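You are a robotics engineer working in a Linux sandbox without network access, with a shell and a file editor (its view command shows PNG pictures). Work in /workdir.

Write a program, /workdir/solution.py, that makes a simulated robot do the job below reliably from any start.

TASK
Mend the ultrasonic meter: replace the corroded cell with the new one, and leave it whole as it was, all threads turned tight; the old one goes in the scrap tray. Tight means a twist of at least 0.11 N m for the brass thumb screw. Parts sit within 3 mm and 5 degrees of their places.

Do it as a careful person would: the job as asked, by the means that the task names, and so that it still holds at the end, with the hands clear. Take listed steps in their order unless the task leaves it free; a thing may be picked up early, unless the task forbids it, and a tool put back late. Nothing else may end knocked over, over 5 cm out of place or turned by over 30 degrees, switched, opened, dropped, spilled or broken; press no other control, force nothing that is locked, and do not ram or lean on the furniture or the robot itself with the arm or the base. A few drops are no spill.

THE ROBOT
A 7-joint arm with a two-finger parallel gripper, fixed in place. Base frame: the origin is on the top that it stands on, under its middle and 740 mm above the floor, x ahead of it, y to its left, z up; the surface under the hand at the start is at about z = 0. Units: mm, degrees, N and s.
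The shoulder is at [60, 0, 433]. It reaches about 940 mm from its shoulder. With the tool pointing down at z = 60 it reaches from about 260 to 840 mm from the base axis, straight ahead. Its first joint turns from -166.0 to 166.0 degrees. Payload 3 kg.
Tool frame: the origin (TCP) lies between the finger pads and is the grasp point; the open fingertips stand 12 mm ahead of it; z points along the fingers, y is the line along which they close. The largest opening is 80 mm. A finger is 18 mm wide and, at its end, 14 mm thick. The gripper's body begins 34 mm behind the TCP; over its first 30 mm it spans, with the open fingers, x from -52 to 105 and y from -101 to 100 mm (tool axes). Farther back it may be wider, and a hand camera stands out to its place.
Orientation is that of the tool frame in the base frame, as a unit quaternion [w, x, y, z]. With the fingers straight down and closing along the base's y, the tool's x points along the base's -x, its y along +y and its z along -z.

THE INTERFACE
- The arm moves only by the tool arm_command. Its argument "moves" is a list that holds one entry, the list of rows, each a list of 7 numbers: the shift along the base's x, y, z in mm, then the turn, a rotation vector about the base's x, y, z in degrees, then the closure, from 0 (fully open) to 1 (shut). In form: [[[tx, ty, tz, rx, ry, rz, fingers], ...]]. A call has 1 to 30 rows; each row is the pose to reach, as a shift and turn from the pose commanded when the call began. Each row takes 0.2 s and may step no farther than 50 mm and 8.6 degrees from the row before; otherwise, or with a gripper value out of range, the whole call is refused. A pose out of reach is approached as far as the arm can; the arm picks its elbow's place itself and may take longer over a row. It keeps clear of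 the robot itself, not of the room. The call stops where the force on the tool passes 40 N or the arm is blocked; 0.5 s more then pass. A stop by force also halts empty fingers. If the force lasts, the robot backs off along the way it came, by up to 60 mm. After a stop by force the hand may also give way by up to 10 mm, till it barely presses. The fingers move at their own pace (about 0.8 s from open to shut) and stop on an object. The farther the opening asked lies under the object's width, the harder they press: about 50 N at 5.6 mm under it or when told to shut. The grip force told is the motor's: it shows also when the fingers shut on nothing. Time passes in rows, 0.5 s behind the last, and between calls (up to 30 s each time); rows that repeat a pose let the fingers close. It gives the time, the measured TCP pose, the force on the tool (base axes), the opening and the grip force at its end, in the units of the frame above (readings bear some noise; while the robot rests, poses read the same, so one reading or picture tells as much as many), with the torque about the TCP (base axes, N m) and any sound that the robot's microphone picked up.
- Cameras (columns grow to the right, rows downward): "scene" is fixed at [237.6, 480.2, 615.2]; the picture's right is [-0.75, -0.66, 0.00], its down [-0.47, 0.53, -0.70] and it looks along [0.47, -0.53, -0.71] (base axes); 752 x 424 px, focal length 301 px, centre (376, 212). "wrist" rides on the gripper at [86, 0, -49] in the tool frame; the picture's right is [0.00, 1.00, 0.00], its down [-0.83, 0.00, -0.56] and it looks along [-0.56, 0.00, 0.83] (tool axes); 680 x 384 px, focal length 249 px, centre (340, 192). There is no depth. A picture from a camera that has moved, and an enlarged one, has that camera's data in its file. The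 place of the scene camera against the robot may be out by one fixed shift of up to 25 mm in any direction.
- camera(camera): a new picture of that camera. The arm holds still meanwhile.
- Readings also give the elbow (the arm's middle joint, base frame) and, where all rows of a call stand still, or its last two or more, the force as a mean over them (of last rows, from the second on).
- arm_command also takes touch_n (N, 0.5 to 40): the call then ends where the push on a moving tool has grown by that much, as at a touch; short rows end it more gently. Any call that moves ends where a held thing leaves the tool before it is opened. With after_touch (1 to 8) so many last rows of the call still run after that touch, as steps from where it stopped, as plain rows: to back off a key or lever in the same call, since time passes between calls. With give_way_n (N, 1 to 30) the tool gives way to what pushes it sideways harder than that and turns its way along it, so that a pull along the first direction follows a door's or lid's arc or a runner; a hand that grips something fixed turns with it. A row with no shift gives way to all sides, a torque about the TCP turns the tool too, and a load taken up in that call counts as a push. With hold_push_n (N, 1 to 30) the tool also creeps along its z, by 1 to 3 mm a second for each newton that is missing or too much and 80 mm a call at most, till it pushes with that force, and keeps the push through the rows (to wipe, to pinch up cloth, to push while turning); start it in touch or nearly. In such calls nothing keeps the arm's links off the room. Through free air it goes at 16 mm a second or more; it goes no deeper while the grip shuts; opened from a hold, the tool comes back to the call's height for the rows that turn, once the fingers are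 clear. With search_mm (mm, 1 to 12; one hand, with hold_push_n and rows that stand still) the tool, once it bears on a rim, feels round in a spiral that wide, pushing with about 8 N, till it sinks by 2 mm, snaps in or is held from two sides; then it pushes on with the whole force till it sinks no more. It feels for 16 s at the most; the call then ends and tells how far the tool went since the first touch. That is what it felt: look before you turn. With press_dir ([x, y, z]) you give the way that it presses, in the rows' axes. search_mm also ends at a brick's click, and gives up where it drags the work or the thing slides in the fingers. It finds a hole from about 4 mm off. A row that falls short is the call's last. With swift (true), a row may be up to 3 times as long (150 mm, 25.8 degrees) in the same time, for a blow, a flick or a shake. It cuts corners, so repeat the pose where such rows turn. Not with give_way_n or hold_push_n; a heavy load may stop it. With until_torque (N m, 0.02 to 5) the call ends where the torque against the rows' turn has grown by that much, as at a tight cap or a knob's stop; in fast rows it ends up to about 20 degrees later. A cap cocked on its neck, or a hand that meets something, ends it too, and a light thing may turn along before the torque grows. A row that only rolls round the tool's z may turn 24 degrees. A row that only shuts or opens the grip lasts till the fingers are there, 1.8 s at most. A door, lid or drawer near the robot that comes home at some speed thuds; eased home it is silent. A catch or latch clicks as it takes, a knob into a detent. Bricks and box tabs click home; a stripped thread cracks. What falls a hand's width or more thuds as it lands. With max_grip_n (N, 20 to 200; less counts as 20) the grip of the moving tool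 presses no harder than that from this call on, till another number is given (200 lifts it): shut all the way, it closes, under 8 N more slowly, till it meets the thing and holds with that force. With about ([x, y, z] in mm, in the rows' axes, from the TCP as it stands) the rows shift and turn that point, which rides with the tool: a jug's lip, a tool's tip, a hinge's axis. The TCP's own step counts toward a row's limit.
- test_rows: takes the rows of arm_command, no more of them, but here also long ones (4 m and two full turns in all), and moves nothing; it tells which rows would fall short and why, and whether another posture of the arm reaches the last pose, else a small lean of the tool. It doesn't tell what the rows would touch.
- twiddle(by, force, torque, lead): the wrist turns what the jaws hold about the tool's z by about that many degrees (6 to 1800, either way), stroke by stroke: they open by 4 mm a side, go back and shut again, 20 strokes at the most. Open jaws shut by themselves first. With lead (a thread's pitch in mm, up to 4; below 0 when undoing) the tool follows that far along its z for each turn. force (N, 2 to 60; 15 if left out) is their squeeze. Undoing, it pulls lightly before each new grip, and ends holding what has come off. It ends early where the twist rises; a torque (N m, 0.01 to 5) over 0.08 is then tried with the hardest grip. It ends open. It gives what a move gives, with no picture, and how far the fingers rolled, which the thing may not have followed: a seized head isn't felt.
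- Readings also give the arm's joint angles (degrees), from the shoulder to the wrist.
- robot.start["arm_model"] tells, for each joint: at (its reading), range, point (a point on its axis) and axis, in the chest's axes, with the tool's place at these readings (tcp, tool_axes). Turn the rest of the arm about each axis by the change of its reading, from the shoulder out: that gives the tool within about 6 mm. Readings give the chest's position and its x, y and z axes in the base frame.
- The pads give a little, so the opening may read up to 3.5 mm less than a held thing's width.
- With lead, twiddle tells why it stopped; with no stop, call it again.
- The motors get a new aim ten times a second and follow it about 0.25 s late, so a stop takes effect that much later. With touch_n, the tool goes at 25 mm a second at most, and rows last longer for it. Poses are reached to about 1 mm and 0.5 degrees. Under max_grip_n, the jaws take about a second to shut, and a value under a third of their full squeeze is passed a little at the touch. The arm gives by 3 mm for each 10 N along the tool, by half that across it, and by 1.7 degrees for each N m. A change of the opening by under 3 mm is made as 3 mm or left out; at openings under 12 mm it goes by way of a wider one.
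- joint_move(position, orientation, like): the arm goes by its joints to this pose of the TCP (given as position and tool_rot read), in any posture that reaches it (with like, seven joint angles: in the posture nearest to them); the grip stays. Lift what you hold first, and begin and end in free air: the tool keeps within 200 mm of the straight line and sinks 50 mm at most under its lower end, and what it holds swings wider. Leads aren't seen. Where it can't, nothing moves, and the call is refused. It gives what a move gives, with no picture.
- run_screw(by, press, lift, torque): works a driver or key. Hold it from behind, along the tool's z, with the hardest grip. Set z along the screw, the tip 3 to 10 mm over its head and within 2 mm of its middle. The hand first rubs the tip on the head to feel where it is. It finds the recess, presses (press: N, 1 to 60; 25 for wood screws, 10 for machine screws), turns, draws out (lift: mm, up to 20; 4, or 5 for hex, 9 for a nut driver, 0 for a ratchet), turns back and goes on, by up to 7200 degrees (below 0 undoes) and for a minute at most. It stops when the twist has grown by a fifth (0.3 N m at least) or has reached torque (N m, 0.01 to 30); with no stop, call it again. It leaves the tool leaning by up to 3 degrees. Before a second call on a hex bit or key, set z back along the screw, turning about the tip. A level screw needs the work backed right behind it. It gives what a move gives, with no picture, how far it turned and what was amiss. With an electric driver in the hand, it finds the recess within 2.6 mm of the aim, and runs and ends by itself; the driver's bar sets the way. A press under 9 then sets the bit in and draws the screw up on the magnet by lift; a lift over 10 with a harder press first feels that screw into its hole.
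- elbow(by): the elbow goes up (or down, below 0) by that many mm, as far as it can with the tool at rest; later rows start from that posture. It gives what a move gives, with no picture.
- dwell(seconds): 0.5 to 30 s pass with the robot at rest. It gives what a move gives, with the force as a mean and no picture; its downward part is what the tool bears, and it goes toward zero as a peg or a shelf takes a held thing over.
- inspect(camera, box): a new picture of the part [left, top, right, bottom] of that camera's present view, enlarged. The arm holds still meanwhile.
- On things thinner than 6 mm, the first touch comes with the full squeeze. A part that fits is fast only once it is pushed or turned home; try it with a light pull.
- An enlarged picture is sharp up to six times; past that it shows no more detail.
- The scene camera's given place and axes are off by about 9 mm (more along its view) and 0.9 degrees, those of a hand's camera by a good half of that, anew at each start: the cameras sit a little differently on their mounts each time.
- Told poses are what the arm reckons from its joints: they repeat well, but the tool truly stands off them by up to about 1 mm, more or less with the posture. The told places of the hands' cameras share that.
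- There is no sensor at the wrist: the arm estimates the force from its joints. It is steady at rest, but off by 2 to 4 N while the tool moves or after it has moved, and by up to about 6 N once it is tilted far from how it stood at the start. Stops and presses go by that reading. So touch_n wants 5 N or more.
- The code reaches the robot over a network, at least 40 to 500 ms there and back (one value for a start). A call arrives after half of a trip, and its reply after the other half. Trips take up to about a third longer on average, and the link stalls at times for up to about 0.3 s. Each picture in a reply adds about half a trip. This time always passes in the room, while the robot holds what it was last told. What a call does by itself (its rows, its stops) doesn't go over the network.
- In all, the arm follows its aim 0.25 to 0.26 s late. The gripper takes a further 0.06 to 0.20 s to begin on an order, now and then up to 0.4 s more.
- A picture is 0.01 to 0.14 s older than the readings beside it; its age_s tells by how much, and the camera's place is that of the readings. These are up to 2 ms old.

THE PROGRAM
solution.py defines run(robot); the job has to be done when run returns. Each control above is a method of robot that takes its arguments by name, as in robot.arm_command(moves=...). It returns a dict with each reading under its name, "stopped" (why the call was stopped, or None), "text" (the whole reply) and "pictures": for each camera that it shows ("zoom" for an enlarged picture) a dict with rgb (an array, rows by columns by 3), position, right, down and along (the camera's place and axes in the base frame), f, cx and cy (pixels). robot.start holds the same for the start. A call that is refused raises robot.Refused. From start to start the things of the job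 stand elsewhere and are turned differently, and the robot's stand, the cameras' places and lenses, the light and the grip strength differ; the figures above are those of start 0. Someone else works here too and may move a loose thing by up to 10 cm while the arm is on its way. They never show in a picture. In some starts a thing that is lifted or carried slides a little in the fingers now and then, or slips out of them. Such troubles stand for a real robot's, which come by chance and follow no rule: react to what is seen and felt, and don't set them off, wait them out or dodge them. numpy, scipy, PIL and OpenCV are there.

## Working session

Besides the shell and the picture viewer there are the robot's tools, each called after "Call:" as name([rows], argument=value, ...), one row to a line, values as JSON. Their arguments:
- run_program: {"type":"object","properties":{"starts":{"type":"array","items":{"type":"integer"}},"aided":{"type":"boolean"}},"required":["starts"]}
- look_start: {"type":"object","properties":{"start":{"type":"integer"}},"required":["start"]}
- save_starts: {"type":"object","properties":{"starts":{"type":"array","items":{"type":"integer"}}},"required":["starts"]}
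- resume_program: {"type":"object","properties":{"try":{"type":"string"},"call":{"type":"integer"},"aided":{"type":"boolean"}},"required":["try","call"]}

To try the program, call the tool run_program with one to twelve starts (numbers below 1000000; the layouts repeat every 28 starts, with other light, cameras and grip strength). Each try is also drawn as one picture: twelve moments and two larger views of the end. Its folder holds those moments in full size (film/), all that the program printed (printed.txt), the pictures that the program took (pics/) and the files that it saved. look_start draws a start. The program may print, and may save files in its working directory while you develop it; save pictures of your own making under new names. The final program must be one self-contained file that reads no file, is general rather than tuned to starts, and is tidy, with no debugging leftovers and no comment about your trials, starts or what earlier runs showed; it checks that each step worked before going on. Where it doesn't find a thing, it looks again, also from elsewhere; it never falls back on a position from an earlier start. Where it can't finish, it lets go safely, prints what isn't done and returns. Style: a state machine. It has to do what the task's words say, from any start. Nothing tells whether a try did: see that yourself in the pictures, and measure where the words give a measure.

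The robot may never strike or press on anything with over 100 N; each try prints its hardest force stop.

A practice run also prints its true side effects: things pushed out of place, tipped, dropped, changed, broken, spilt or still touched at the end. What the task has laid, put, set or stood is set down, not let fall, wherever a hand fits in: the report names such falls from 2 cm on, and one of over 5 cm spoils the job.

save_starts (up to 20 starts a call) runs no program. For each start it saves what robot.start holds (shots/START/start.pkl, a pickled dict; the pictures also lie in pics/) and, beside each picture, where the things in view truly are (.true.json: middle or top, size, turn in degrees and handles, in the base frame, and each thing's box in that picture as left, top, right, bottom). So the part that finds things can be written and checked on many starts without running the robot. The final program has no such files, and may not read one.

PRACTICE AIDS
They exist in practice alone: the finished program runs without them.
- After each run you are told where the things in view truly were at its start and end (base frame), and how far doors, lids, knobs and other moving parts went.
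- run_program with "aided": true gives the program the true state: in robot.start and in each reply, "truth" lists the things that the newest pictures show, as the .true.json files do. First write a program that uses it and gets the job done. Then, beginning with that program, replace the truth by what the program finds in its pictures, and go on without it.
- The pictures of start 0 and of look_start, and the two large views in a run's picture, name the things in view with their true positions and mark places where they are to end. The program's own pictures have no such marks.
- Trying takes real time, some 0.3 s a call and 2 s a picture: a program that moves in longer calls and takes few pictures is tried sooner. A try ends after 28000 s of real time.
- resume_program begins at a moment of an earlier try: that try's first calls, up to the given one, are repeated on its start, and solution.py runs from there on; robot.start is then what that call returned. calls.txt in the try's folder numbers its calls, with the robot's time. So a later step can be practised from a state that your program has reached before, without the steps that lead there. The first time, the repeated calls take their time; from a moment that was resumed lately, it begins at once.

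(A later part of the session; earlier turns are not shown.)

```bash
cd /workdir && cat src/e_job.py | head -520
```

```text
# ---------------------------------------------------------------- ways to grasp

@dataclass
class Grasp:
    """A way to take a cell: the tool's pose in the cell's frame, and the cell's in the tool's once it is centred."""
    cost: float
    tool: np.ndarray
    opening: float
    width: float
    in_hand: np.ndarray


# opening, shift across the cell, turn about the upright, lean about the cell's axis, cost
SIDE_GRIPS = [(34, 0, 0, 0, 0), (25, 0, 0, 0, 1)] + [
    (opening, side * shift, side * turn, side * lean, cost) for side in (-1, 1)
    for opening, shift, turn, lean, cost in ((50, 12, 0, 0, 5), (76, 25, 0, 0, 8), (25, 0, 0, 10, 5),
                                             (40, 0, 25, 0, 6), (48, 0, 38, 0, 12))]
# opening, shift along the cell, turn about the upright, cost
END_GRIPS = [(66, 0, 0, 0), (58, 0, 0, 1), (80, -11, 0, 4), (80, 11, 0, 4), (72, 0, -12, 6), (72, 0, 12, 6)]


@cache
def cell_grasps():
    """All the ways to take a lying cell, by its sides or by its ends, the plainest first."""
    grasps = []
    for facing, height, tilt, along in grid((0, 180), (4.5, 6, 7.5, 9), (0, -12, 12, -24, 24, -36, 36),
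                                            (0, -4, 4, -11, 11, -18, 18)):
        hand = motion(rz=facing) @ motion(ry=tilt) @ motion(z=height) @ DOWN
        for opening, shift, turn, lean, cost in SIDE_GRIPS:
            grasps.append(Grasp(cost + height + abs(tilt) + abs(along) / 2,
                                motion(along, shift, rx=lean) @ motion(rz=turn) @ hand,
                                opening, 2 * CELL_RADIUS, inverse(motion(along) @ hand)))
    for facing, height, tilt in grid((90, 270), (4.5, 7, 10, 13, 16), range(-48, 49, 6)):
        above = motion(z=height) @ DOWN
        for opening, along, turn, cost in END_GRIPS:
            grasps.append(Grasp(cost + height + abs(tilt) / 2 + 12,
                                motion(along, rz=facing + turn) @ motion(ry=tilt) @ above,
                                opening, CELL_LENGTH, inverse(motion(rz=facing) @ above)))
    return sorted(grasps, key=lambda grasp: grasp.cost)


def upright(pose):
    """The same long axis, rolled so that y is level."""
    return level(*place(pose), yaw_of(pose)) @ motion(ry=-np.degrees(np.arcsin(pose[2, 0])))


def from_above(frame, height):
    """The tool pointing down at that height of a frame, facing the way along its x that suits the wrist."""
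    return min((frame @ motion(z=height, rz=facing) @ DOWN for facing in (0, 180)), key=wrist_strain)


def first_found(poses):
    return next((pose for pose in poses if pose is not None), None)


# ---------------------------------------------------------------- the job

TRAVEL_Z = 380.0
COVER_REST_Y, COVER_CARRY_Z, COVER_OPENING = 57.0, 108.0, 58.0
HOLDER_LEAN = 7.0
STROKE, STROKE_ROWS = 235.0, 10
TIGHT_TORQUES, FINAL_NIP = (0.15, 0.15, 0.125, 0.125), 28


class Job:
    """What is known of the bench, and one method for each state. A state returns the next one's name."""

    def __init__(self, robot):
        self.arm = Arm(robot)
        self.start_views = [View(picture) for picture in robot.start["pictures"].values()]
        self.meter = self.leaflet = None
        self.things = dict.fromkeys(SHAPES)  # where each loose thing last was
        self.screws = {1: "tight", -1: "tight"}
        self.cover_state = "on"  # or "parked", "astray", "in the way"
        self.surveyed = self.old_pulled = self.old_binned = self.new_seated = False

    @property
    def wanted_cell(self):
        return "new cell" if self.old_binned else "old cell"

    @property
    def cover_home(self):
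        return raised(self.meter, DECK_Z)

    @property
    def seat(self):
        """A cell's place in the holder, rolled so that the hand on it leans away from the parked cover."""
        return self.meter @ motion(z=CELL_SEAT_Z, rx=HOLDER_LEAN)

    def left_to_do(self):
        steps = [("the old cell is not in the scrap tray", self.old_binned),
                 ("the new cell is not in the meter", self.new_seated),
                 ("the cover is not on the meter", self.cover_state == "on"),
                 ("the thumb screws are not tight", all(state == "tight" for state in self.screws.values()))]
        return [words for words, done in steps if not done]

    def choose_step(self):
        screws = set(self.screws.values())
        if not self.surveyed:
            return "locate_meter"
        if not self.new_seated:
            if screws != {"loose"}:
                return "undo_screw"
            if self.cover_state != "parked":
                return "fetch_cover"
            return "fetch_cell" if self.old_pulled else "pull_old_cell"
        if self.cover_state != "on":
            return "fetch_cover" if screws == {"loose"} else "undo_screw"
        if "loose" in screws:
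            return "start_screw"
        return "tighten_screw" if "started" in screws else "withdraw"

    # ------------------------------------------------------------ getting about

    def obstacles(self, *without):
        """All that is known to be in the way, but for what is held and what is named."""
        without += (self.arm.load.name,) if self.arm.load else ()
        solids = [(np.eye(4), box) for box in ROBOT_STAND + [TABLE] * ("table" not in without)]
        solids += [(self.meter, box) for box in METER_PARTS + CELL_HOLDER + SCREW_STAND + PEG_STRIP]
        if self.leaflet is not None:
            solids += [(self.leaflet @ pose, box) for pose, box in leaflet_solids()]
        for name, pose in self.things.items():
            if pose is not None and name not in without:
                solids += [(pose, box) for box in SHAPES[name]]
        return pack(solids)

    def room(self, tool, obstacles, opening=None):
        return gap(pack(self.arm.solids(tool, opening)), obstacles)

    def travel(self, goal):
        """Go to a pose by the lowest way that keeps clear of everything known."""
        start, obstacles = self.arm.pose, self.obstacles()
        margin, step = (15.0, 20.0) if self.arm.load else (8.0, 40.0)
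        if distance(start, goal) < 12:
            margin = max(min(margin, self.room(start, obstacles) - 1, self.room(goal, obstacles) - 1), 2.0)
        heights = np.arange(max(start[2, 3], goal[2, 3]), TRAVEL_Z + 6, 6)
        ways = [(start, goal)] + [(raised(start, z - start[2, 3]), raised(goal, z - goal[2, 3])) for z in heights]
        for first, last in ways:
            if all(self.room(pose, obstacles) > margin for pose in straight_way(first, last, 12, 6)):
                break
        corners = [pose for pose, end in ((first, start), (last, goal)) if distance(pose, end) > 1]
        self.arm.move(*corners, goal, step=step)

    def lookout(self, point, z, wrist):
        """A clear pose at least that high above a point, drawn in toward the robot as far as the arm needs."""
        offset = np.asarray(point)[:2] - SHOULDER
        tool = tool_at((*(SHOULDER + np.clip(np.linalg.norm(offset), 330, 720) * unit(offset)), z), wrist)
        while self.meter is not None and tool[2, 3] < TRAVEL_Z and self.room(tool, self.obstacles()) < 20:
            tool = raised(tool, 20)
        return tool

    def search(self, name, find):
        """Look for a loose thing above its last place, then from all round. Gives the view that showed it."""
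        last = self.things[name]
        spots = [] if last is None else [(place(last), last[2, 3] + 150, wrist_angle(self.arm.pose))]
        spots += [] if last is None else [(place(last), 240, wrist) for wrist in (70, -50, -170)]
        spots += [(place(self.meter), 320, wrist) for wrist in (-170, -50, 70)]
        spots += [(apply(self.meter, (x, y, 0)), 280, wrist)
                  for x, y, wrist in ((220, 0, -170), (120, -150, -50), (-150, -120, 70), (-180, 90, -50),
                                      (90, 120, -170), (220, 0, 10), (0, -120, 60), (-100, 100, 60))]
        for point, z, wrist in spots:
            self.travel(self.lookout(point, z, np.clip(wrist, -170, 70)))
            view = self.arm.look()
            pose = find(view)
            if pose is not None:
                self.things[name] = pose
                return view
        raise Unfinished(f"the {name} was not found")

    def free_spot(self, yaws, z, opening):
        """A pose for the held thing on the open table in front of the meter, with its origin at height z."""
        load, obstacles, here = self.arm.load, self.obstacles("table"), place(self.arm.pose)[:2]
        others = [pose for name, pose in self.things.items()
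                  if name in ("cover", self.wanted_cell) and name != load.name and pose is not None]
        choices = []
        for x, y, yaw in grid(range(-240, 261, 20), range(-160, 61, 20), yaws):
            spot = self.meter @ level(x, y, z, yaw)
            tool, crowding = spot @ inverse(load.pose), sum(max(190 - distance(spot, other), 0) for other in others)
            choices.append((np.linalg.norm(place(spot)[:2] - here) + abs(yaw) + 3 * crowding
                            + 10 * wrist_strain(tool), tool))
        for margin in (14, 6):
            for _, tool in sorted(choices, key=lambda choice: choice[0]):
                if reachable(tool) and self.room(tool, obstacles, opening) > margin:
                    return tool @ load.pose
        raise Unfinished("there is no free place on the table")

    def take(self, tool, load):
        """Go down to a tool pose with open fingers and shut them on the thing."""
        arm = self.arm
        left = arm.feel(tool, 9)
        if left > 4:
            raise Blocked("the fingers met something on the way down")
        if left > 0.8 and arm.reading["stopped"]:
            arm.move(raised(arm.pose, 1))
        arm.shut(200)
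        if not arm.holds(load.width):
            raise Blocked(f"the fingers did not close on the {load.name}")
        arm.load = load

    def release(self, opening, rise):
        """Let go of the held thing and draw the hand up."""
        self.things[self.arm.load.name] = self.arm.held
        self.arm.open(opening)
        self.arm.move(raised(self.arm.pose, rise))

    def close_look(self, pose, box, margin):
        return self.arm.look_at(apply(pose, corners_of(grown(box, margin))))

    # ------------------------------------------------------------ getting to know the bench

    def locate_meter(self):
        arm = self.arm
        if arm.behind_mast:
            arm.pass_mast()
        spots = [place(pose) for view in self.start_views for score, pose in find_meter(view)[:2] if score > 0.75]
        arm.move(raised(arm.pose, max(TRAVEL_Z - arm.pose[2, 3], 0)))
        for spot, wrist in [(spot, 0.0) for spot in spots] + [(place(arm.pose), wrist) for wrist in (-45, 45, -135)]:
            arm.move(self.lookout(spot, TRAVEL_Z, wrist))
            for score, meter in find_meter(arm.look())[:2]:
                if score > 0.75 and self.confirm_meter(meter):
                    return "survey"
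        raise Unfinished("the meter was not found")

    def confirm_meter(self, meter):
        """Look at a likely meter from another side; a drawing or a chance likeness doesn't stay in place."""
        self.arm.move(self.lookout(place(meter), TRAVEL_Z, 65.0))
        view = self.arm.look()
        for score, again in find_meter(view)[:3]:
            if score > 0.75 and distance(again, meter) < 35 and abs(wrap(yaw_of(again) - yaw_of(meter))) < 12:
                self.set_meter(again)
                self.arm.cast = view.cast
                return True
        return False

    def set_meter(self, meter):
        self.meter = meter
        self.things.update({"cover": self.cover_home, "old cell": self.seat})

    def survey(self):
        arm, views = self.arm, []
        for wrist in (65.0, -55.0, -170.0):
            self.travel(self.lookout(place(self.meter), 340.0, wrist))
            views.append(arm.look())
        self.leaflet = find_leaflet(views, self.meter)
        self.calibrate_camera()
        for view in views:
            view.pose = view.told @ motion(*arm.mount_error)
        self.leaflet = find_leaflet(views, self.meter)
        self.things["scrap tray"] = first_found(find_tray(view) for view in views)
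        self.things["new cell"] = first_found(find_cell(view, "new cell", self.meter, self.leaflet) for view in views)
        self.surveyed = True
        self.note("survey", leaflet=self.leaflet, tray=self.things["scrap tray"], new=self.things["new cell"])
        return "choose_step"

    def calibrate_camera(self):
        arm, sightings = self.arm, []
        for wrist, x, z in ((-170, 75, 185), (-110, -35, 175), (-50, 75, 175), (10, -35, 190), (70, 75, 180)):
            self.travel(tool_at(apply(self.meter, (x, 45, z)), wrist))
            view = self.close_look(self.meter, (*LCD, LCD_Z, LCD_Z), 24)
            view.blockers += [(self.cover_home, box) for box in [grown(COVER_BOX, 1)] + HEAD_BOXES]
            rough = match_lcd(view, self.meter, 26, np.arange(-6, 6.1, 1.5))
            pose, share = fit_outline([view], lcd_outline, rough, (5, 5, 8, 1, 1, 3), (3, 1.5, 0.8), dark_line=True)
            self.note("lcd", share=share, pose=pose)
            if share > 0.7:
                sightings.append((view, pose))
        if len(sightings) < 3:
            raise Blocked("the display was not made out")
        arm.mount_error, meter, strain = calibrate(sightings, self.meter)
        self.set_meter(meter)
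        self.note("calibrated", strain=strain, mount=arm.mount_error, meter=self.meter)

    # ------------------------------------------------------------ the thumb screws

    def screw_pose(self, end, out, wrist):
        """The tool on the head of a screw that stands out by that many mm."""
        return tool_at(apply(self.meter, (end * SCREW_X, 0, DECK_Z + COVER_HEIGHT + 14 + out)), wrist)

    def reach_screw(self, end, out, wrist):
        goal = self.screw_pose(end, out, wrist)
        self.arm.open(30)
        self.travel(raised(goal, 28))
        if self.arm.feel(goal, 9) > 3:
            raise Blocked("the fingers met something at a screw")

    def stroke(self, way, grip):
        """Grip the head, turn it (1 undoes, -1 tightens) along its thread, let go and roll back."""
        rise, opened = way * THREAD_PITCH * STROKE / 360, 1 - 28 / 80
        shares = np.arange(1, STROKE_ROWS + 1) / STROKE_ROWS
        turn = [[0, 0, rise * share, 0, 0, way * STROKE * share, 1.0] for share in shares]
        back = [[0, 0, rise, 0, 0, way * STROKE * (1 - share), opened] for share in (0, *shares, 1)]
        self.arm.shut(grip)
        if not self.arm.holds(2 * HEAD_RADIUS):
            raise Blocked("the fingers did not close on a screw's head")
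        stopped = self.arm.rows(turn + turn[-1:] + back)
        if stopped:
            raise Blocked(stopped)

    def screw_is_held(self):
        """Try the screw between the fingers with a light pull."""
        arm = self.arm
        arm.shut(200)
        start = arm.aim
        held = arm.feel(raised(start, 3.5), 8, step=1.2) > 1.8
        self.note("pull", rise=arm.pose[2, 3] - start[2, 3], force=arm.force, grip=arm.reading["gripper_force"])
        arm.open(28)
        arm.move(start)
        return held

    def leave_screw(self, end, state):
        self.screws[end] = state
        self.note("screw", state=state)
        self.arm.move(raised(self.arm.pose, 28))
        return "choose_step"

    def undo_screw(self):
        end = next(end for end, state in self.screws.items() if state != "loose")
        fresh = self.screws[end] == "tight"
        self.reach_screw(end, 0 if fresh else THREAD_PITCH * THREAD_ANGLE / 360, 70)
        self.screws[end] = "started"
        for _ in range(int(THREAD_ANGLE / STROKE) if fresh else 0):
            self.stroke(1, 200)
        for _ in range(12):
            self.stroke(1, 200)
            if not self.screw_is_held():
                return self.leave_screw(end, "loose")
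        raise Blocked("a screw does not come off its thread")

    def start_screw(self):
        end = next(end for end, state in self.screws.items() if state == "loose")
        self.reach_screw(end, THREAD_PITCH * THREAD_ANGLE / 360, -165)
        self.stroke(-1, 20)
        for _ in range(3):
            self.stroke(-1, 20)
            if self.screw_is_held():
                return self.leave_screw(end, "started")
        self.cover_state = "astray"
        raise Blocked("a screw does not take its thread")

    def tighten_screw(self):
        arm = self.arm
        end = next(end for end, state in reversed(self.screws.items()) if state == "started")
        strokes = int(THREAD_ANGLE / STROKE) - 2
        self.reach_screw(end, THREAD_PITCH * strokes * STROKE / 360, -165)
        for _ in range(strokes):
            self.stroke(-1, 20)
        for torque in TIGHT_TORQUES:
            arm.move(self.screw_pose(end, 0.3, -100))
            words = arm.twiddle(by=720, force=15, torque=torque, lead=THREAD_PITCH)
            self.note("screw", torque=torque, words=words.split("chest axes")[1].split("\n", 1)[1:])
            if "rose to the torque" in words:
                arm.shut(200)
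                arm.follow([arm.aim @ motion(rz=turn) for turn in range(4, FINAL_NIP + 1, 4)])
                arm.open(30)
                return self.leave_screw(end, "tight")
        raise Blocked("a screw does not come tight")

    # ------------------------------------------------------------ the cover

    def measure_cover(self):
        """Look closely at the lying cover; gives whether it was made out."""
        guess = self.things["cover"]
        cover = fit_cover(self.close_look(guess, COVER_BOX, 10), guess, (5, 4, 4, 4, 5, 4))
        self.note("seen", cover=cover)
        if cover is not None:
            self.things["cover"] = cover
        return cover is not None

    def plan_cover_grasp(self):
        """The plainest tool pose on the cover that leaves the hand clear of all else."""
        cover, obstacles = self.things["cover"], self.obstacles("cover")
        for lean, along, height in grid((0, -7, 7, -14, 14, -21, 21), (0, -15, 15), (23, 27, 31)):
            tool = from_above(cover @ motion(along), height) @ motion(rx=lean)
            if reachable(tool) and gap(pack(hand_solids(tool, COVER_OPENING, COVER_WIDTH)), obstacles) > 1.5:
                return tool
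        raise Blocked("the fingers find no room at the cover")

    def fetch_cover(self):
        arm, last = self.arm, self.things["cover"]
        arm.open(COVER_OPENING)
        if self.cover_state != "on":
            self.search("cover", lambda view: find_cover(view, last))
        if self.cover_state != "in the way":
            self.cover_state = "astray"
        self.travel(raised(self.plan_cover_grasp(), 45))
        if not self.measure_cover():
            return "fetch_cover"
        cover, grasp = self.things["cover"], self.plan_cover_grasp()
        in_hand = inverse(grasp) @ cover
        arm.move(raised(grasp, 20))
        self.take(grasp, Load("cover", COVER_WIDTH, in_hand))
        if arm.feel(raised(arm.pose, 6), 14, step=2) > 3 and misfit(COVER_BOX, cover, self.cover_home) < 3:
            arm.move(grasp)
            self.release(COVER_OPENING, 30)
            self.cover_state, self.screws = "on", dict.fromkeys(self.screws, "started")
            return "choose_step"
        arm.move(raised(grasp, max(COVER_CARRY_Z - cover[2, 3], 12) if cover[2, 3] > 60 else 22), step=8)
        return "seat_cover" if self.new_seated and tilt_of(in_hand) < 3 else "park_cover"

    def measure_held_cover(self):
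        guess = self.arm.held
        cover = fit_cover(self.close_look(guess, COVER_BOX, 8), guess, (8, 1.2, 5, 2, 8, 1.5))
        self.note("held", cover=cover, guess=guess)
        if cover is not None:
            self.arm.load.pose = inverse(self.arm.pose) @ cover

    def ease_cover(self, goal):
        """Level the cover and feel its way to a pose close by, looking how it lies in the fingers."""
        arm = self.arm
        for attempt in range(5):
            x, y, z = place(arm.held)
            arm.move(arm.bringing(level(x, y, max(z + attempt, goal[2, 3]), yaw_of(arm.held))), step=6)
            arm.feel(arm.bringing(goal), 10)
            self.measure_held_cover()
            if misfit(COVER_BOX, arm.held, goal) < 2:
                return
        raise Blocked("the cover does not get to its place")

    def set_cover_down(self, goal):
        """Carry the cover low and set it down; gives how far from that pose it then lies."""
        arm = self.arm
        over = raised(goal, COVER_CARRY_Z - goal[2, 3] if goal[2, 3] > 60 else 22)
        if min(arm.held[2, 3], goal[2, 3]) < 60:
            self.travel(arm.bringing(raised(over, 10)))
        self.measure_held_cover()
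        self.ease_cover(over)
        self.ease_cover(raised(goal, 9))
        arm.move(arm.bringing(raised(goal, 8)))
        down = arm.bringing(raised(goal, -1.5))
        if arm.feel(down, 12, step=2) > 4:
            arm.feel(down, 12, step=2)
        self.release(COVER_OPENING, 45)
        return misfit(COVER_BOX, self.things["cover"], goal) if self.measure_cover() else np.inf

    def park_cover(self):
        """The cover rests on the meter's flat top, a short way off, unless it has to go on the table."""
        if self.cover_state != "in the way" and self.arm.held[2, 3] > 60:
            goal = self.meter @ motion(y=COVER_REST_Y, z=LCD_Z)
        else:
            goal = self.free_spot((0,), 0, COVER_OPENING)
        if self.set_cover_down(goal) < 4:
            self.cover_state = "parked"
        return "choose_step"

    def seat_cover(self):
        if self.set_cover_down(self.cover_home) < 2.5:
            self.things["cover"], self.cover_state = self.cover_home, "on"
        return "choose_step"

    # ------------------------------------------------------------ the cells

    def suits_holder(self, in_hand, width, obstacles, leeway=0):
        """Whether a cell that is held in that way can be pressed into the holder."""
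        tool = self.seat @ inverse(in_hand)
        return (width < CELL_LENGTH and reachable(tool) and wrist_strain(tool) < 6 + leeway
                and tilt_of(tool) < 16 + 2 * leeway and gap(pack(hand_solids(tool, 25, width)), obstacles) > 1 - leeway)

    def plan_cell_grasp(self, name):
        """The plainest way to take a cell that leaves the hand clear of all else, or None."""
        cell, obstacles, best = self.things[name], self.obstacles(name), (np.inf, None)
        for grasp in cell_grasps():
            if grasp.cost > best[0]:
                break
            tool = cell @ grasp.tool
            if reachable(tool) and gap(pack(hand_solids(tool, grasp.opening, grasp.width)), obstacles) > 0.8:
                cost = grasp.cost + wrist_strain(tool) + max(40 - gap(pack(wrist_solids(tool)), obstacles), 0) / 2
                if name == "new cell":
                    direct = self.suits_holder(grasp.in_hand, grasp.width, obstacles)
                    cost += wrist_strain(self.seat @ inverse(grasp.in_hand)) if direct else 14
                best = min(best, (cost, grasp), key=lambda plan: plan[0])
        return best[1]

    def fetch_cell(self):
        arm, name = self.arm, self.wanted_cell

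        def find(view):
            return find_cell(view, name, self.meter, self.leaflet)

        far = self.search(name, find)
        rough, grasp = self.things[name], self.plan_cell_grasp(name)
        self.note("rough", cell=rough, cost=grasp and grasp.cost)
        arm.open(grasp.opening if grasp else 50)
        self.travel(raised(rough @ grasp.tool, 50) if grasp else self.lookout(place(rough), 80, wrist_angle(arm.pose)))
        near = self.close_look(rough, CELL_BOX, 18)
        cell = find(near)
        if cell is None or distance(cell, rough) > 12:
            self.things[name] = rough if cell is None else cell
            return "fetch_cell"
        cell, share = fit_outline([near, far], cell_outline, cell, (4, 4, 4, .01, 5, 6), (3, 1.5, 1))
        self.things[name] = cell = upright(raised(cell, max(CELL_RADIUS - cell[2, 3], 0)))
        grasp = self.plan_cell_grasp(name)
        if grasp is None:
            if distance(cell, self.things["cover"]) < 190:
                self.cover_state = "in the way"
            raise Blocked(f"the fingers find no room at the {name}")
        tool = cell @ grasp.tool
        self.note("fine", cell=cell, share=share, cost=grasp.cost, tool=tool, opening=grasp.opening, width=grasp.width)
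        arm.open(grasp.opening)
        self.travel(raised(tool, 28))
        self.take(tool, Load(name, grasp.width, grasp.in_hand))
        arm.move(raised(tool, 25), step=8)
        return "insert_cell" if self.old_binned else "bin_old_cell"

    def pull_old_cell(self):
        grasp = from_above(self.seat, 4.5)
        self.arm.open(25)
        self.travel(raised(grasp, 28))
        self.old_pulled = True
        self.take(grasp, Load("old cell", 2 * CELL_RADIUS, inverse(grasp) @ self.seat))
        self.arm.move(raised(grasp, 25), step=4)
        return "bin_old_cell"

    def plan_drop(self):
        """A tool pose that holds the cell just over the tray's floor."""
        arm, obstacles, choices = self.arm, self.obstacles("scrap tray"), []
        for x, y, yaw, tilt in grid((0, -22, 22), (0, -10, 10), range(0, 360, 15), (0, -10, 10, -20, 20)):
            z = TRAY_FLOOR + CELL_RADIUS + 3 + 26 * np.sin(np.radians(abs(tilt)))
            tool = arm.bringing(self.things["scrap tray"] @ level(x, y, z, yaw) @ motion(ry=tilt))
            roll = abs(wrist_angle(tool) - wrist_angle(arm.pose))
```

```bash
cd /workdir && sed -n 520,700p src/e_job.py; cat src/z_dev.py; cat x_notight.py x_faults.py show.sh
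```

```text
            roll = abs(wrist_angle(tool) - wrist_angle(arm.pose))
            across = abs(np.sin(np.radians(yaw))) * (20 if arm.load.width < CELL_LENGTH else 200)
            choices.append((abs(x) + 3 * abs(y) + 4 * abs(tilt) + 0.1 * roll + across + 3 * wrist_strain(tool), tool))
        for _, tool in sorted(choices, key=lambda choice: choice[0]):
            if reachable(tool) and self.room(tool, obstacles, arm.width + 9) > 6:
                return tool
        raise Blocked("the tray is out of reach")

    def bin_old_cell(self):
        arm = self.arm
        if self.things["scrap tray"] is None:
            self.search("scrap tray", find_tray)
        drop = self.plan_drop()
        self.travel(self.lookout(place(drop) - 55 * drop[:3, 0], 120, wrist_angle(drop)))
        last, self.things["scrap tray"] = self.things["scrap tray"], find_tray(arm.look())
        self.note("seen", tray=self.things["scrap tray"])
        if self.things["scrap tray"] is None or distance(last, self.things["scrap tray"]) > 15:
            return "bin_old_cell"
        drop = self.plan_drop()
        self.travel(raised(drop, 40))
        if arm.feel(drop, 7) > 15:
            raise Blocked("the cell met something over the tray")
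        self.release(arm.width + 9, 100)
        return "check_tray"

    def check_tray(self):
        self.arm.open(COVER_OPENING)
        tray = self.things["scrap tray"]
        view = self.close_look(tray, TRAY_PARTS[-1], 25)
        floor = apply(tray, grid(range(-62, 63, 2), range(-42, 43, 2), [TRAY_FLOOR + CELL_RADIUS]))
        area = 4 * np.count_nonzero(view.sample(view.hue_map("brown"), view.project(floor)) > 0.06)
        self.note("binned", old=self.things["old cell"], area=area)
        self.old_binned = area > 120
        return "choose_step"

    def lay_cell_down(self):
        """Put the cell on the open table, where it can be taken as the holder needs."""
        arm, opening = self.arm, self.arm.width + 10
        goal = arm.bringing(self.free_spot(range(-90, 91, 30), CELL_RADIUS + 0.5, opening))
        self.travel(raised(goal, 20))
        arm.feel(goal, 7)
        self.release(opening, 30)
        return "choose_step"

    def measure_held_cell(self):
        """See how the cell lies in the fingers; gives whether it can go into the holder like that."""
        arm = self.arm
        cell = fit_held_cell(self.close_look(arm.held, CELL_BOX, 10), arm.held)
        self.note("held", cell=cell, guess=arm.held)
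        if cell is not None:
            arm.load.pose = inverse(arm.pose) @ cell
        return cell is not None and self.suits_holder(arm.load.pose, arm.load.width, self.obstacles(), leeway=2)

    def insert_cell(self):
        arm, seat = self.arm, self.seat
        if not self.suits_holder(arm.load.pose, arm.load.width, self.obstacles(), leeway=1):
            return "lay_cell_down"
        self.travel(arm.bringing(motion(*(-45 * self.meter[:3, 1])) @ raised(seat, 34)))
        for height in (34, 21):
            if not self.measure_held_cell():
                return "lay_cell_down"
            arm.move(arm.bringing(raised(seat, height)), step=15)
        self.measure_held_cell()
        arm.move(arm.bringing(raised(seat, 19)))
        arm.feel(arm.bringing(raised(seat, -6)), 22, step=2.5)
        self.note("pressed", cell=arm.held, force=arm.force)
        if arm.held[2, 3] > seat[2, 3] + 4:
            arm.move(raised(arm.pose, 20), step=5)
            return "insert_cell"
        arm.move(arm.pose)
        self.release(25, 25)
        return "check_cell"

    def check_cell(self):
        """Press the cell home with the shut fingertips, and see that it lies the right way round."""
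        arm, seat = self.arm, upright(self.seat)
        on_top = from_above(seat, CELL_RADIUS + FINGERTIP)
        arm.open(6)
        arm.move(raised(on_top, 10))
        arm.feel(raised(on_top, -6), 18, step=2.5)
        proud = arm.pose[2, 3] - on_top[2, 3]
        arm.move(raised(on_top, 42))
        arm.open(COVER_OPENING)
        cell = find_cell(self.close_look(seat, CELL_BOX, 12), "new cell", self.meter, self.leaflet)
        self.note("seated", proud=proud, cell=cell)
        self.new_seated = cell is not None and -3 < proud < 1.5 and misfit((-25, 25, 0, 0, 0, 0), cell, seat) < 3
        return "choose_step"

    # ------------------------------------------------------------ ending, and mishaps

    def withdraw(self):
        self.travel(self.lookout(place(self.meter), 280, -45))
        return "done"

    def draw_clear(self):
        arm = self.arm
        if not arm.load and (arm.reading["gripper_force"] > 3 or arm.closure == 1):
            arm.open(np.clip(arm.width + 9, 25, 80))
        arm.follow(straight_way(arm.pose, raised(arm.pose, np.clip(TRAVEL_Z - arm.pose[2, 3], 0, 35)), 10))

    def back_off(self):
        """Get clear after a mishap; what is still held is set down, to be taken afresh."""
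        self.draw_clear()
        if self.arm.load:
            return "park_cover" if self.arm.load.name == "cover" else "lay_cell_down"
        return "choose_step"

    def unwind_arm(self):
        """Take the hand high up and bring the arm back into its plain posture."""
        arm = self.arm
        self.draw_clear()
        with suppress(Stuck):
            arm.move(raised(arm.pose, max(TRAVEL_Z - arm.pose[2, 3], 0)))
        if arm.pose[2, 3] > LEAFLET_HEIGHT + 70:
            goal = self.lookout(place(arm.pose), TRAVEL_Z, np.clip(wrist_angle(arm.pose), -110, 20))
            arm.swing(goal, (azimuth(goal), 0, 0, 125, 0, 55, wrist_angle(goal)))
        return "back_off" if arm.load else "choose_step"

    def give_up(self, mishaps):
        """Set down what is held, let go and take the hand away."""
        arm = self.arm
        with suppress(*mishaps):
            if arm.load:
                getattr(self, self.back_off())()
        with suppress(*mishaps):
            if arm.load:
                arm.feel(raised(arm.pose, FINGERTIP - arm.pose[2, 3]), 7)
                arm.open(min(arm.width + 10, 80))
        with suppress(*mishaps):
            self.draw_clear()

    def note(self, *a, **k):
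        pass


# Each state, and how often it may be entered before the job is given up.
STATES = {"locate_meter": 5, "survey": 3, "choose_step": 90, "undo_screw": 10, "fetch_cover": 16, "park_cover": 8,
          "pull_old_cell": 3, "bin_old_cell": 10, "check_tray": 5, "fetch_cell": 24, "lay_cell_down": 8,
          "insert_cell": 12, "check_cell": 6, "seat_cover": 8, "start_screw": 8, "tighten_screw": 6, "withdraw": 3,
          "back_off": 24, "unwind_arm": 6}


def run(robot):
    job, state, visits = Job(robot), "locate_meter", Counter()
    setbacks = (Blocked, robot.Refused, ValueError, cv2.error)  # the last two come from fits that break down
    try:
        while state != "done":
            visits[state] += 1
            if visits[state] > STATES[state]:
                raise Unfinished(f"the step {state} failed again and again")
            try:
                state = getattr(job, state)()
            except Dropped as dropped:
                name, pose = dropped.args
                job.things[name], state = pose, "back_off"
            except Stuck:
                state = "unwind_arm"
            except setbacks:
                state = "back_off"
    except Unfinished as reason:
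        job.give_up(setbacks + (Dropped, Unfinished))
        print(f"Stopped: {reason}. Not done: {'; '.join(job.left_to_do()) or 'the hand is not back'}.")


# ================================================================ DEV ONLY
import pickle as _pk, time as _time, traceback as _tb
_REC, _LOG, _EVENTS = [], [], []
_TRUTH = {}
def _log(*a): _LOG.append(' '.join(str(x) for x in a))
def _fmt(v):
    if isinstance(v, np.ndarray) and v.shape == (4, 4):
        return '(%.1f %.1f %.1f y%.1f p%.1f r%.1f)' % (*v[:3, 3], yaw_of(v), np.degrees(np.arcsin(np.clip(v[2, 0], -1, 1))), np.degrees(np.arcsin(np.clip(v[2, 1], -1, 1))))
    if isinstance(v, np.ndarray): return str(np.round(v, 2).tolist())
    if isinstance(v, float): return '%.2f' % v
    return str(v)
def _truth(names):
    return ' | '.join('%s %s y%s t%s' % (t['name'][-9:], t.get('centre', t.get('top')), t['yaw'], t.get('tilt')) for t in _TRUTH.values() if any(n in t['name'] for n in names))
def _note(self, tag, **k):
    names = [n for key in list(k) + [tag] for n in {'meter': ['cover'], 'cover': ['cover'], 'cell': ['new cell' if self.old_binned else 'corroded'], 'new': ['new cell'], 'old': ['corroded'], 'tray': ['tray'], 'leaflet': ['leaf'], 'screw': ['screw']}.get(key, [])]
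    _log('%6.1f %s' % (self.arm.reading['time'], tag), ' '.join('%s=%s' % (a, _fmt(b)) for a, b in k.items()), ('  TRUE ' + _truth(names)) if _TRUTH and names else '')
    if tag == 'held' and k.get('guess') is not None:
        m = k.get('cell', k.get('cover'))
        if m is None: _EVENTS.append('held-unseen')
        elif distance(m, k['guess']) > 3: _EVENTS.append('slid%.0f' % distance(m, k['guess']))
Job.note = _note
class _Spy:
    def __init__(s, r): s.r = r; s.start = r.start; s.Refused = r.Refused; s.n = 0; s.last = r.start; s.state = ''
    def __getattr__(s, name):
        f = getattr(s.r, name)
        def call(**k):
            load = _JOBS[0].arm.load if _JOBS else None
            if name == 'arm_command' and load and _FAULTS.get(load.name):
                rows = k['moves'][0]; left = _FAULTS[load.name]
                if left[0] < len(rows) - 1:
                    n = left.pop(0); _EVENTS.append('[drop %s]' % load.name); o = 1 - (load.width + 6) / 80
                    k = dict(moves=[[r if i < n else r[:6] + [o] for i, r in enumerate(rows[:n + 3])]], **({'touch_n': k['touch_n']} if 'touch_n' in k else {}))
                    d = f(**k); s.n += 1; _log('     DROP', load.name, d['position'])
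                    k = dict(moves=[[[0, 0, 0, 0, 0, 0, o]] * 2]); d = f(**k); s.n += 1; d['stopped'] = 'dev drop'; d['gripper_force'] = 0; s.last = d
                    return d
                left[0] -= len(rows) - 1
            d = f(**k); s.n += 1
            ts = d.get('truth') or []
            if any('screw' in t['name'] for t in ts):
                for key in [key for key in _TRUTH if 'screw' in key]: del _TRUTH[key]
            for i, t in enumerate(ts): _TRUTH[t['name'] + (str(i) if 'screw' in t['name'] else '')] = t
            if 'position' in d: s.last = d
            if name in ('camera', 'inspect'):
                p = list(d['pictures'].values())[0]
                _REC.append(dict(n=s.n, state=s.state, kind=name, cam=k['camera'], pic={a: b for a, b in p.items() if a != 'rgb'}, truth=d.get('truth'),
                                 reading={a: b for a, b in s.last.items() if a not in ('pictures', 'truth', 'text', 'arm_model')}))
            elif 'position' in d:
                if d.get('stopped') or d.get('sound') or _VERBOSE:
                    _log('     #%d %s t%.1f p%s F%s w%s g%s J7 %.0f %s %s' % (s.n, name, d['time'], d['position'], d['wrist_force'], d['grip_width'], d['gripper_force'], d['joint angles'][6], (d['stopped'] or '')[:70], d.get('sound') or ''))
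            return d
        return call
_VERBOSE = False
_JOBS, _FAULTS, _PRESET = [], {}, None
_SHORT = {'locate_meter': 'L', 'survey': 'S', 'undo_screw': 'u', 'fetch_cover': 'fC', 'park_cover': 'pC', 'pull_old_cell': 'pull', 'bin_old_cell': 'bin', 'check_tray': 'ct',
          'fetch_cell': 'fc', 'insert_cell': 'ins', 'check_cell': 'cc', 'seat_cover': 'sC', 'start_screw': 's', 'tighten_screw': 't', 'withdraw': 'W', 'back_off': 'BACK'}
_run = run
def run(robot):
    spy = _Spy(robot)
    jobs = _JOBS
    if _PRESET:
        spy.start = dict(robot.start, pictures=spy.camera(camera='wrist')['pictures'])
        init = Job.__init__
        def preset(self, r):
            init(self, r); P = {k: np.array(v) for k, v in _PRESET.items()}
            self.set_meter(P['meter']); self.leaflet = P['leaflet']; self.arm.mount_error = P['mount']; self.arm.cast = P['cast']
            self.things.update({'scrap tray': P['tray'], 'new cell': P['cell']}); self.screws = {1: 'loose', -1: 'loose'}; self.surveyed = True
            self.arm.closure = 1 - self.arm.width / 80
        Job.__init__ = preset; Job.locate_meter = lambda self: 'choose_step'
    for name, f in list(vars(Job).items()):
        if callable(f) and f.__code__.co_argcount == 1 and not name.startswith('_') and name in _STATES:
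            def wrap_(f, name):
                def g(self):
                    if not jobs: jobs.append(self)
                    spy.state = name; _EVENTS.append(_SHORT.get(name, name))
                    _log('%6.1f == %s (call %d)' % (self.arm.reading['time'], name, spy.n))
                    try: return f(self)
                    except Exception as e:
                        _EVENTS.append('!%s(%s)' % (type(e).__name__, str(e.args[0] if e.args else '')[:60]))
                        _log('       !! %s %s at %s' % (type(e).__name__, e.args[:1], [x.name + ':' + str(x.lineno) for x in _tb.extract_tb(e.__traceback__)][1:])); raise
                return g
            setattr(Job, name, wrap_(f, name))
    try: _run(spy)
    finally:
        j = jobs[0]
        j.note('end', meter=j.meter)
        open('log.txt', 'w').write('\n'.join(_LOG) + '\n'); print(' '.join(_EVENTS))
        _pk.dump(dict(rec=_REC, mount=j.arm.mount_error, cast=j.arm.cast, meter=j.meter, leaflet=j.leaflet, things=j.things, truth=_TRUTH), open('rec.pkl', 'wb'))
_STATES = [s for s in STATES if s != "choose_step"]
Job.start_screw=lambda self: 'withdraw'
import random,os; _R=random.Random(os.urandom(8))
_FAULTS={'old cell':[_R.randrange(5,24)],'new cell':[_R.randrange(4,26)]}
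#!/bin/bash
# show.sh run start...
r=$1; shift
for s in "$@"; do echo "######## $s"; grep -v ' lcd \| pull rise\|screw   ' runs/${r}_start$s/log.txt | cut -c1-${W:-230}; done
```

```bash
cd /workdir && cat src/a_geom.py src/d_arm.py
```

```text
"""Change the cell of the ultrasonic meter.

A state machine: find the meter, calibrate the hand camera on its display, undo the thumb screws,
lift the cover off with the screws hanging in it, put the old cell in the scrap tray, press the new
one in with its red end at the red post, put the cover back and tighten the screws.

Units are mm, degrees and N. Poses are 4x4 matrices. The meter's frame lies on the table under the
middle of the cover, with x toward the red post and y toward the display.
"""
import itertools
from collections import Counter
from contextlib import suppress
from dataclasses import dataclass
from functools import cache

import cv2
import numpy as np
from scipy import ndimage
from scipy.optimize import least_squares
from scipy.spatial.transform import Rotation

# ---------------------------------------------------------------- sizes of the parts

DECK_Z = 78.0
SCREW_X = 44.0
HEAD_RADIUS, HEAD_HEIGHT = 9.0, 15.0
THREAD_PITCH, THREAD_ANGLE = 0.7, 2200.0
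COVER_LENGTH, COVER_WIDTH, COVER_HEIGHT = 111.0, 45.0, 28.0
CELL_RADIUS, CELL_RIM_RADIUS = 9.0, 8.8
CELL_BACK, CELL_BAND, CELL_FRONT = -24.35, 16.1, 23.55
CELL_LENGTH, CELL_SEAT_Z = 50.0, 91.0
SLEEVE_HUES, SLEEVE_XS, BAND_XS = {"old cell": "brown", "new cell": "green"}, range(-20, 13, 4), (18, 20, 22)
LCD = (-3.5, 45.5, 35.4, 58.9)
LCD_Z = 84.3
TRAY_LENGTH, TRAY_WIDTH, TRAY_HEIGHT, TRAY_FLOOR = 140.0, 100.0, 30.0, 4.0
LEAFLET_WIDTH, LEAFLET_HEIGHT, LEAFLET_LEAN, LEAFLET_DEPTH = 420.0, 265.0, 125.0, 195.0

# Boxes are (x0, x1, y0, y1, z0, z1).
METER_BODY = (-57, 57, -24, 68, 0, LCD_Z)
METER_PLATE = (-104, 104, -28, 76, 0, 11)
METER_PARTS = [(-57, 57, -24, 68, 0, DECK_Z), (-57, 57, 28, 68, DECK_Z, LCD_Z),  # case, display
               (-65, 65, -1, 51, 0, 58), (-79, 79, 10, 40, 20, 52), METER_PLATE]  # clamp, pipe
CELL_HOLDER = [(-31, -25.5, -16, 16, DECK_Z, 100), (25.5, 31, -16, 16, DECK_Z, 100),  # posts
               (-23, -17, -13, 13, DECK_Z, 96), (17, 23, -13, 13, DECK_Z, 96)]  # clips
SCREW_STAND = [(168, 250, 98, 126, 0, 43), (155, 265, 98, 126, 0, 8)]
PEG_STRIP = [(150, 342, -14, 17, 0, 4)] + [(x - 3, x + 3, y - 1.5, y + 1.5, 0, 13)
                                           for x in (180, 220, 270, 310) for y in (-9.5, 12.5)]
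COVER_BOX = (-COVER_LENGTH / 2, COVER_LENGTH / 2, -COVER_WIDTH / 2, COVER_WIDTH / 2, 0, COVER_HEIGHT)
HEAD_BOXES = [(x - 11, x + 11, -11, 11, COVER_HEIGHT, COVER_HEIGHT + 21) for x in (-SCREW_X, SCREW_X)]
CELL_BOX = (-26, 26, -9, 9, -9, 9)
TRAY_PARTS = [(-72, -61, -52, 52, 0, 32), (61, 72, -52, 52, 0, 32), (-72, 72, -52, -41, 0, 32),
              (-72, 72, 41, 52, 0, 32), (-72, 72, -52, 52, 0, TRAY_FLOOR)]
SHAPES = {"cover": [COVER_BOX] + HEAD_BOXES, "old cell": [CELL_BOX], "new cell": [CELL_BOX], "scrap tray": TRAY_PARTS}

# The robot: its slab and mast in the base frame, its hand in the tool frame.
SHOULDER, SHOULDER_Z = np.array([60.0, 0.0]), 433.0
WRIST_BEHIND, WRIST_INWARD, WRIST_REACH = 207.0, 88.0, 695.0
WRIST_ANGLES = (-223.0, 130.0)
ROBOT_STAND = [(-230, 145, -115, 220, 0, 102), (-200, -130, 145, 215, 0, 900)]
TABLE = (-2000, 2000, -2000, 2000, -100, 0)
FINGERTIP = 12.0
HAND_BOXES = [(-24, 24, -101, 101, -105, -34), (-53, -24, -17, 17, -88, -45),
              (70, 106, -16, 16, -88, -42), (24, 70, -7, 7, -100, -65), (-45, 45, -90, 85, -160, -105)]
WRIST_BOXES = [(-120, 46, -48, 56, -52, 82), (-136, -40, -48, 130, -36, 82)]


def finger_boxes(opening, narrowest=None):
    """The two fingers; with narrowest, all the room that they pass through while they close that far."""
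    inner, outer = (opening if narrowest is None else narrowest) / 2, opening / 2
    return [(-9, 9, *sorted((side * inner, side * (outer + thickness))), top, tip)
            for side in (-1, 1) for thickness, top, tip in ((14, -8, FINGERTIP), (19, -16, -8), (25, -34, -16))]


# ---------------------------------------------------------------- poses

DOWN = np.diag([1.0, -1.0, -1.0, 1.0])  # frame @ DOWN is the tool pointing down, its camera on the frame's +x side


def wrap(angle):
    return (angle + 180.0) % 360.0 - 180.0


def unit(vector):
    return vector / np.linalg.norm(vector, axis=-1, keepdims=True)


def heading(vector):
    return float(np.degrees(np.arctan2(vector[1], vector[0])))


def motion(x=0.0, y=0.0, z=0.0, rx=0.0, ry=0.0, rz=0.0):
    """The pose of a shift and a rotation vector."""
    pose = np.eye(4)
    pose[:3, :3] = cv2.Rodrigues(np.radians([rx, ry, rz]).astype(float))[0]
    pose[:3, 3] = x, y, z
    return pose


def level(x, y, z, yaw):
    return motion(x, y, z, rz=yaw)


def raised(pose, height):
    return motion(z=height) @ pose


def inverse(pose):
    return np.linalg.inv(pose)


def apply(pose, points):
    return np.asarray(points, float) @ pose[:3, :3].T + pose[:3, 3]


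def place(pose):
    return pose[:3, 3]


def yaw_of(pose):
    return heading(pose[:3, 0])


def tilt_of(pose):
    return float(np.degrees(np.arccos(np.clip(abs(pose[2, 2]), 0, 1))))


def rotation_between(start, end):
    return Rotation.from_matrix(end[:3, :3] @ start[:3, :3].T).as_rotvec(degrees=True)


def stepped(pose, step):
    """A pose after a shift and a turn about its own origin, both in the base's axes."""
    after = motion(0, 0, 0, *step[3:6]) @ pose
    after[:3, 3] = place(pose) + step[:3]
    return after


def step_between(start, end):
    return np.concatenate([place(end) - place(start), rotation_between(start, end)])


def distance(a, b):
    return float(np.linalg.norm(place(a) - place(b)))


def grown(box, margin):
    return tuple(np.array(box) + margin * np.array([-1, 1, -1, 1, -1, 1]))


def pack(solids):
    """Turn (pose, box) pairs into arrays of middles, axes and half sizes."""
    poses, boxes = np.array([pose for pose, _ in solids]), np.array([box for _, box in solids], float)
    middles = (poses[:, :3, :3] @ (boxes[:, ::2] + boxes[:, 1::2])[..., None] / 2)[..., 0] + poses[:, :3, 3]
    return middles, poses[:, :3, :3].transpose(0, 2, 1), (boxes[:, 1::2] - boxes[:, ::2]) / 2


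def gap(first, second):
    """The least gap between two packs of boxes, by separating axes; below 0 where they overlap."""
    (middle_a, axes_a, half_a), (middle_b, axes_b, half_b) = first, second
    pairs = len(middle_a), len(middle_b)
    crossed = np.cross(axes_a[:, None, :, None], axes_b[None, :, None]).reshape(*pairs, 9, 3)
    ways = np.concatenate([np.broadcast_to(axes_a[:, None], (*pairs, 3, 3)),
                           np.broadcast_to(axes_b[None], (*pairs, 3, 3)), unit(crossed + 1e-9)], 2)
    apart = np.abs(ways @ (middle_b[None] - middle_a[:, None])[..., None])[..., 0]
    apart -= np.abs(ways @ (axes_a * half_a[..., None]).transpose(0, 2, 1)[:, None]).sum(-1)
    apart -= np.abs(ways @ (axes_b * half_b[..., None]).transpose(0, 2, 1)[None]).sum(-1)
    return float(apart.max(-1).min())


def hidden_by(box, eye, points):
    """Which points the box hides from the eye; all are given in the box's frame."""
    ray = points - eye
    ray = np.where(np.abs(ray) < 1e-9, 1e-9, ray)
    a, b = (np.array(box[::2]) - eye) / ray, (np.array(box[1::2]) - eye) / ray
    enter, leave = np.minimum(a, b).max(-1), np.maximum(a, b).min(-1)
    return (enter < leave) & (leave > 0) & (enter < 0.995)


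def ring(x, radius, count=48):
    """A circle about the x axis."""
    angles = np.linspace(0, 2 * np.pi, count, endpoint=False)
    return np.stack([np.full(count, x), radius * np.cos(angles), radius * np.sin(angles)], 1)


def grid(*axes):
    return np.array(list(itertools.product(*axes)), float)


def corners_of(box):
    return grid(box[:2], box[2:4], box[4:])


def misfit(box, a, b):
    """How far apart a box's corners lie at two poses, at most."""
    return float(np.linalg.norm(apply(a, corners_of(box)) - apply(b, corners_of(box)), axis=1).max())



# ---------------------------------------------------------------- the arm

class Blocked(Exception):
    """The arm met something, or found no way."""


class Stuck(Blocked):
    """The arm can't go on in its present posture."""


class Dropped(Exception):
    """The held thing has left the fingers; the arguments are its name and the pose from which it fell."""


class Unfinished(Exception):
    """The job can't be carried on."""


def azimuth(pose):
    return heading(place(pose)[:2] - SHOULDER)


def wrist_angle(tool):
    """About where the arm's last joint stands at that tool pose."""
    return wrap(azimuth(tool) - yaw_of(tool) + 225.0) - 45.0


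def tool_at(point, wrist):
    """The tool pointing down at a point, with the last joint at about that angle."""
    return level(*point, heading(np.asarray(point)[:2] - SHOULDER) + 180.0 - wrist) @ DOWN


def tool_for(model, joints):
    """The tool's pose at those joint angles, by the robot's model of its arm."""
    chain, tool = motion(z=SHOULDER_Z), motion(*model["tcp"])
    for point, axis, turn in zip(model["point"], model["axis"], np.subtract(joints, model["at"])):
        chain = chain @ motion(*point, *np.multiply(axis, turn)) @ inverse(motion(*point))
    tool[:3, :3] = np.transpose(model["tool_axes"])
    return chain @ tool


def wrist_frame(tool):
    """A frame on the tool's axis at the height of the wrist, with x away from the shoulder and z up the tool."""
    up, outward = -tool[:3, 2], np.append(place(tool)[:2] - SHOULDER, 0.0)
    left = unit(np.cross(up, outward))
    frame = np.eye(4)
    frame[:3] = np.stack([np.cross(left, up), left, up, place(tool) + WRIST_BEHIND * up], 1)
    return frame


def reachable(tool):
    wrist = apply(wrist_frame(tool), (-WRIST_INWARD, 0, 0))
    return (np.linalg.norm(wrist - (*SHOULDER, SHOULDER_Z)) < WRIST_REACH
            and np.linalg.norm(place(tool)[:2] - SHOULDER) > 250
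            and WRIST_ANGLES[0] <= wrist_angle(tool) <= WRIST_ANGLES[1])


def wrist_strain(tool):
    """A cost for turning the last joint far from the middle of its range."""
    off = abs(wrist_angle(tool) + 50)
    return off / 100 + max(off - 140, 0) / 4


def wrist_solids(tool):
    frame = wrist_frame(tool)
    return [(frame, box) for box in WRIST_BOXES]


def hand_solids(tool, opening, narrowest=None):
    return [(tool, box) for box in HAND_BOXES + finger_boxes(opening, narrowest)] + wrist_solids(tool)


def straight_way(start, end, step, turn=8.0):
    """Poses from start (left out) to end; the hand rolls the way round that its last joint allows."""
    roll = wrap(azimuth(end) - azimuth(start)) - (wrist_angle(end) - wrist_angle(start))
    if abs(wrap(yaw_of(end) - yaw_of(start))) < 20:
        roll = wrap(roll)
    lean = rotation_between(start, motion(rz=-roll) @ end)
    count = max(1, int(np.ceil(max(distance(start, end) / step, np.hypot(roll, np.linalg.norm(lean)) / turn))))
    shift_and_lean, spin = np.append(place(end) - place(start), lean), np.array([0, 0, 0, 0, 0, roll])
    return [stepped(stepped(start, share * shift_and_lean), share * spin) for share in np.arange(1, count + 1) / count]


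@dataclass
class Load:
    """What the hand holds: its name, its width between the pads, and its pose in the tool frame."""
    name: str
    width: float
    pose: np.ndarray


class Arm:
    """The robot's controls in terms of tool poses, with the newest readings."""

    def __init__(self, robot):
        self.robot = robot
        self.reading = robot.start
        self.aim = self.pose  # the commanded pose, from which rows count
        self.closure = 0.0
        self.load = None
        self.lens = robot.start["pictures"]["wrist"]
        self.mount = inverse(self.pose) @ told_pose(self.lens)
        self.mount_error = np.zeros(6)
        self.cast = None

    @property
    def pose(self):
        w, x, y, z = self.reading["tool_rot"]
        pose = np.eye(4)
        pose[:3, :3], pose[:3, 3] = Rotation.from_quat([x, y, z, w]).as_matrix(), self.reading["position"]
        return pose

    @property
    def width(self):
        return self.reading["grip_width"]

    @property
    def force(self):
        return np.array(self.reading["wrist_force"], float)

    @property
    def behind_mast(self):
        return self.reading["elbow"][0] < -130 and self.reading["elbow"][1] < 120

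    @property
    def held(self):
        """The pose of the held thing."""
        return self.pose @ self.load.pose

    def bringing(self, pose):
        """The tool pose that brings the held thing to a pose."""
        return pose @ inverse(self.load.pose)

    def holds(self, width):
        return self.reading["gripper_force"] > 3 and -4.5 < self.width - width < 4.5

    def solids(self, tool, opening=None):
        solids = hand_solids(tool, self.width if opening is None else opening)
        return solids + [(tool @ self.load.pose, SHAPES[self.load.name][0])] if self.load else solids

    def rows(self, rows, **options):
        """Run rows; gives why they were stopped, or None."""
        self.reading = self.robot.arm_command(moves=[[[float(value) for value in row] for row in rows]], **options)
        self.closure, aim = rows[-1][6], stepped(self.aim, rows[-1][:6])
        short = np.any(np.abs(step_between(aim, self.pose)) > 10)
        if self.reading["stopped"] or short:
            self.aim = self.pose
        elif distance(aim, self.pose) < 1.5 and np.any(rows[-1][:6]):
            self.aim = stepped(aim, 0.25 * step_between(aim, self.pose))
        else:
            self.aim = aim
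        if self.load and not self.holds(self.load.width):
            dropped, self.load = Dropped(self.load.name, self.held), None
            raise dropped
        if short and not self.reading["stopped"]:
            raise Stuck("the arm fell short")
        return self.reading["stopped"]

    def follow(self, poses, **options):
        """Go through closely spaced poses; gives why the arm stopped short, or None."""
        while poses:
            rows = []
            while poses and len(rows) < 29 and np.linalg.norm(rotation_between(self.aim, poses[0])) < 165:
                rows.append([*step_between(self.aim, poses[0]), self.closure])
                poses = poses[1:]
            stopped = self.rows(rows + rows[-1:], **options)
            if stopped:
                return stopped
        return None

    def move(self, *corners, step=40.0):
        """Go through free air by way of the corners."""
        starts = (self.aim,) + corners[:-1]
        stopped = self.follow([pose for a, b in zip(starts, corners) for pose in straight_way(a, b, step)])
        if stopped and distance(self.pose, corners[-1]) > 3:
            raise Blocked(stopped)

    def swing(self, goal, joints):
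        """Go by the joints to a pose high in the air, in the posture nearest to those angles."""
        x, y, z, w = Rotation.from_matrix(goal[:3, :3]).as_quat().tolist()
        self.reading = self.robot.joint_move(position=place(goal).tolist(), orientation=[w, x, y, z],
                                             like=[float(angle) for angle in joints])
        self.aim = self.pose

    def pass_mast(self):
        """Bring an arm that lies behind the robot's mast to the front: stretch it, stand it up, fold it down."""
        first = np.array(self.reading["joint angles"])
        stretched = np.where(np.arange(7) == 3, 12, first)
        standing = np.where(np.arange(7) == 1, 0, stretched)
        postures = np.array([first, stretched, standing, (80, 0, 0, 12, 0, 55, 0), (80, 0, 0, 125, 0, 55, 0)])
        for start, end in zip(postures, postures[1:]):
            for joints in np.linspace(start, end, 5)[1:]:
                self.swing(tool_for(self.robot.start["arm_model"], joints), joints)

    def feel(self, goal, force, step=4.0, **options):
        """Go slowly toward a pose until the push has grown by that force; gives the mm that are left."""
        self.follow(straight_way(self.aim, goal, step), touch_n=force, **options)
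        return distance(self.pose, goal)

    def open(self, opening):
        self.load = None
        if abs(self.width - opening) > 1.5 or self.reading["gripper_force"] > 3:
            self.rows([[0, 0, 0, 0, 0, 0, 1 - opening / 80]])

    def shut(self, force):
        self.rows([[0, 0, 0, 0, 0, 0, 1.0]], max_grip_n=force)

    def twiddle(self, **arguments):
        """Let the wrist turn a screw; gives the reply's words."""
        self.reading = self.robot.twiddle(**arguments)
        self.closure, self.aim = 1 - self.width / 80, self.pose
        return self.reading["text"]

    def _view(self, picture):
        fingers = [(self.pose, grown(box, 1.0)) for box in finger_boxes(self.width)]
        return View(picture, self.mount_error, self.cast, fingers)

    def look(self):
        """A picture of the bench; what the hand holds counts as being in the way."""
        view = self._view(self.robot.camera(camera="wrist")["pictures"]["wrist"])
        if self.load:
            view.blockers.append((self.held, grown(SHAPES[self.load.name][0], 3)))
        return view

    def look_at(self, points):
        """An enlarged picture that takes in those points."""
        whole = View(self.lens)
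        pixels = whole.project(points, self.pose @ self.mount @ motion(*self.mount_error))
        low, high = np.clip(pixels.min(0), 0, whole.size), np.clip(pixels.max(0), 0, whole.size)
        size = whole.size * np.clip(((high - low) / whole.size).max(), 0.2, 1.0)
        corner = np.clip((low + high - size) / 2, 0, whole.size - size)
        box = [int(value) for value in (*corner, *(corner + size))]
        return self._view(self.robot.inspect(camera="wrist", box=box)["pictures"]["zoom"])
```

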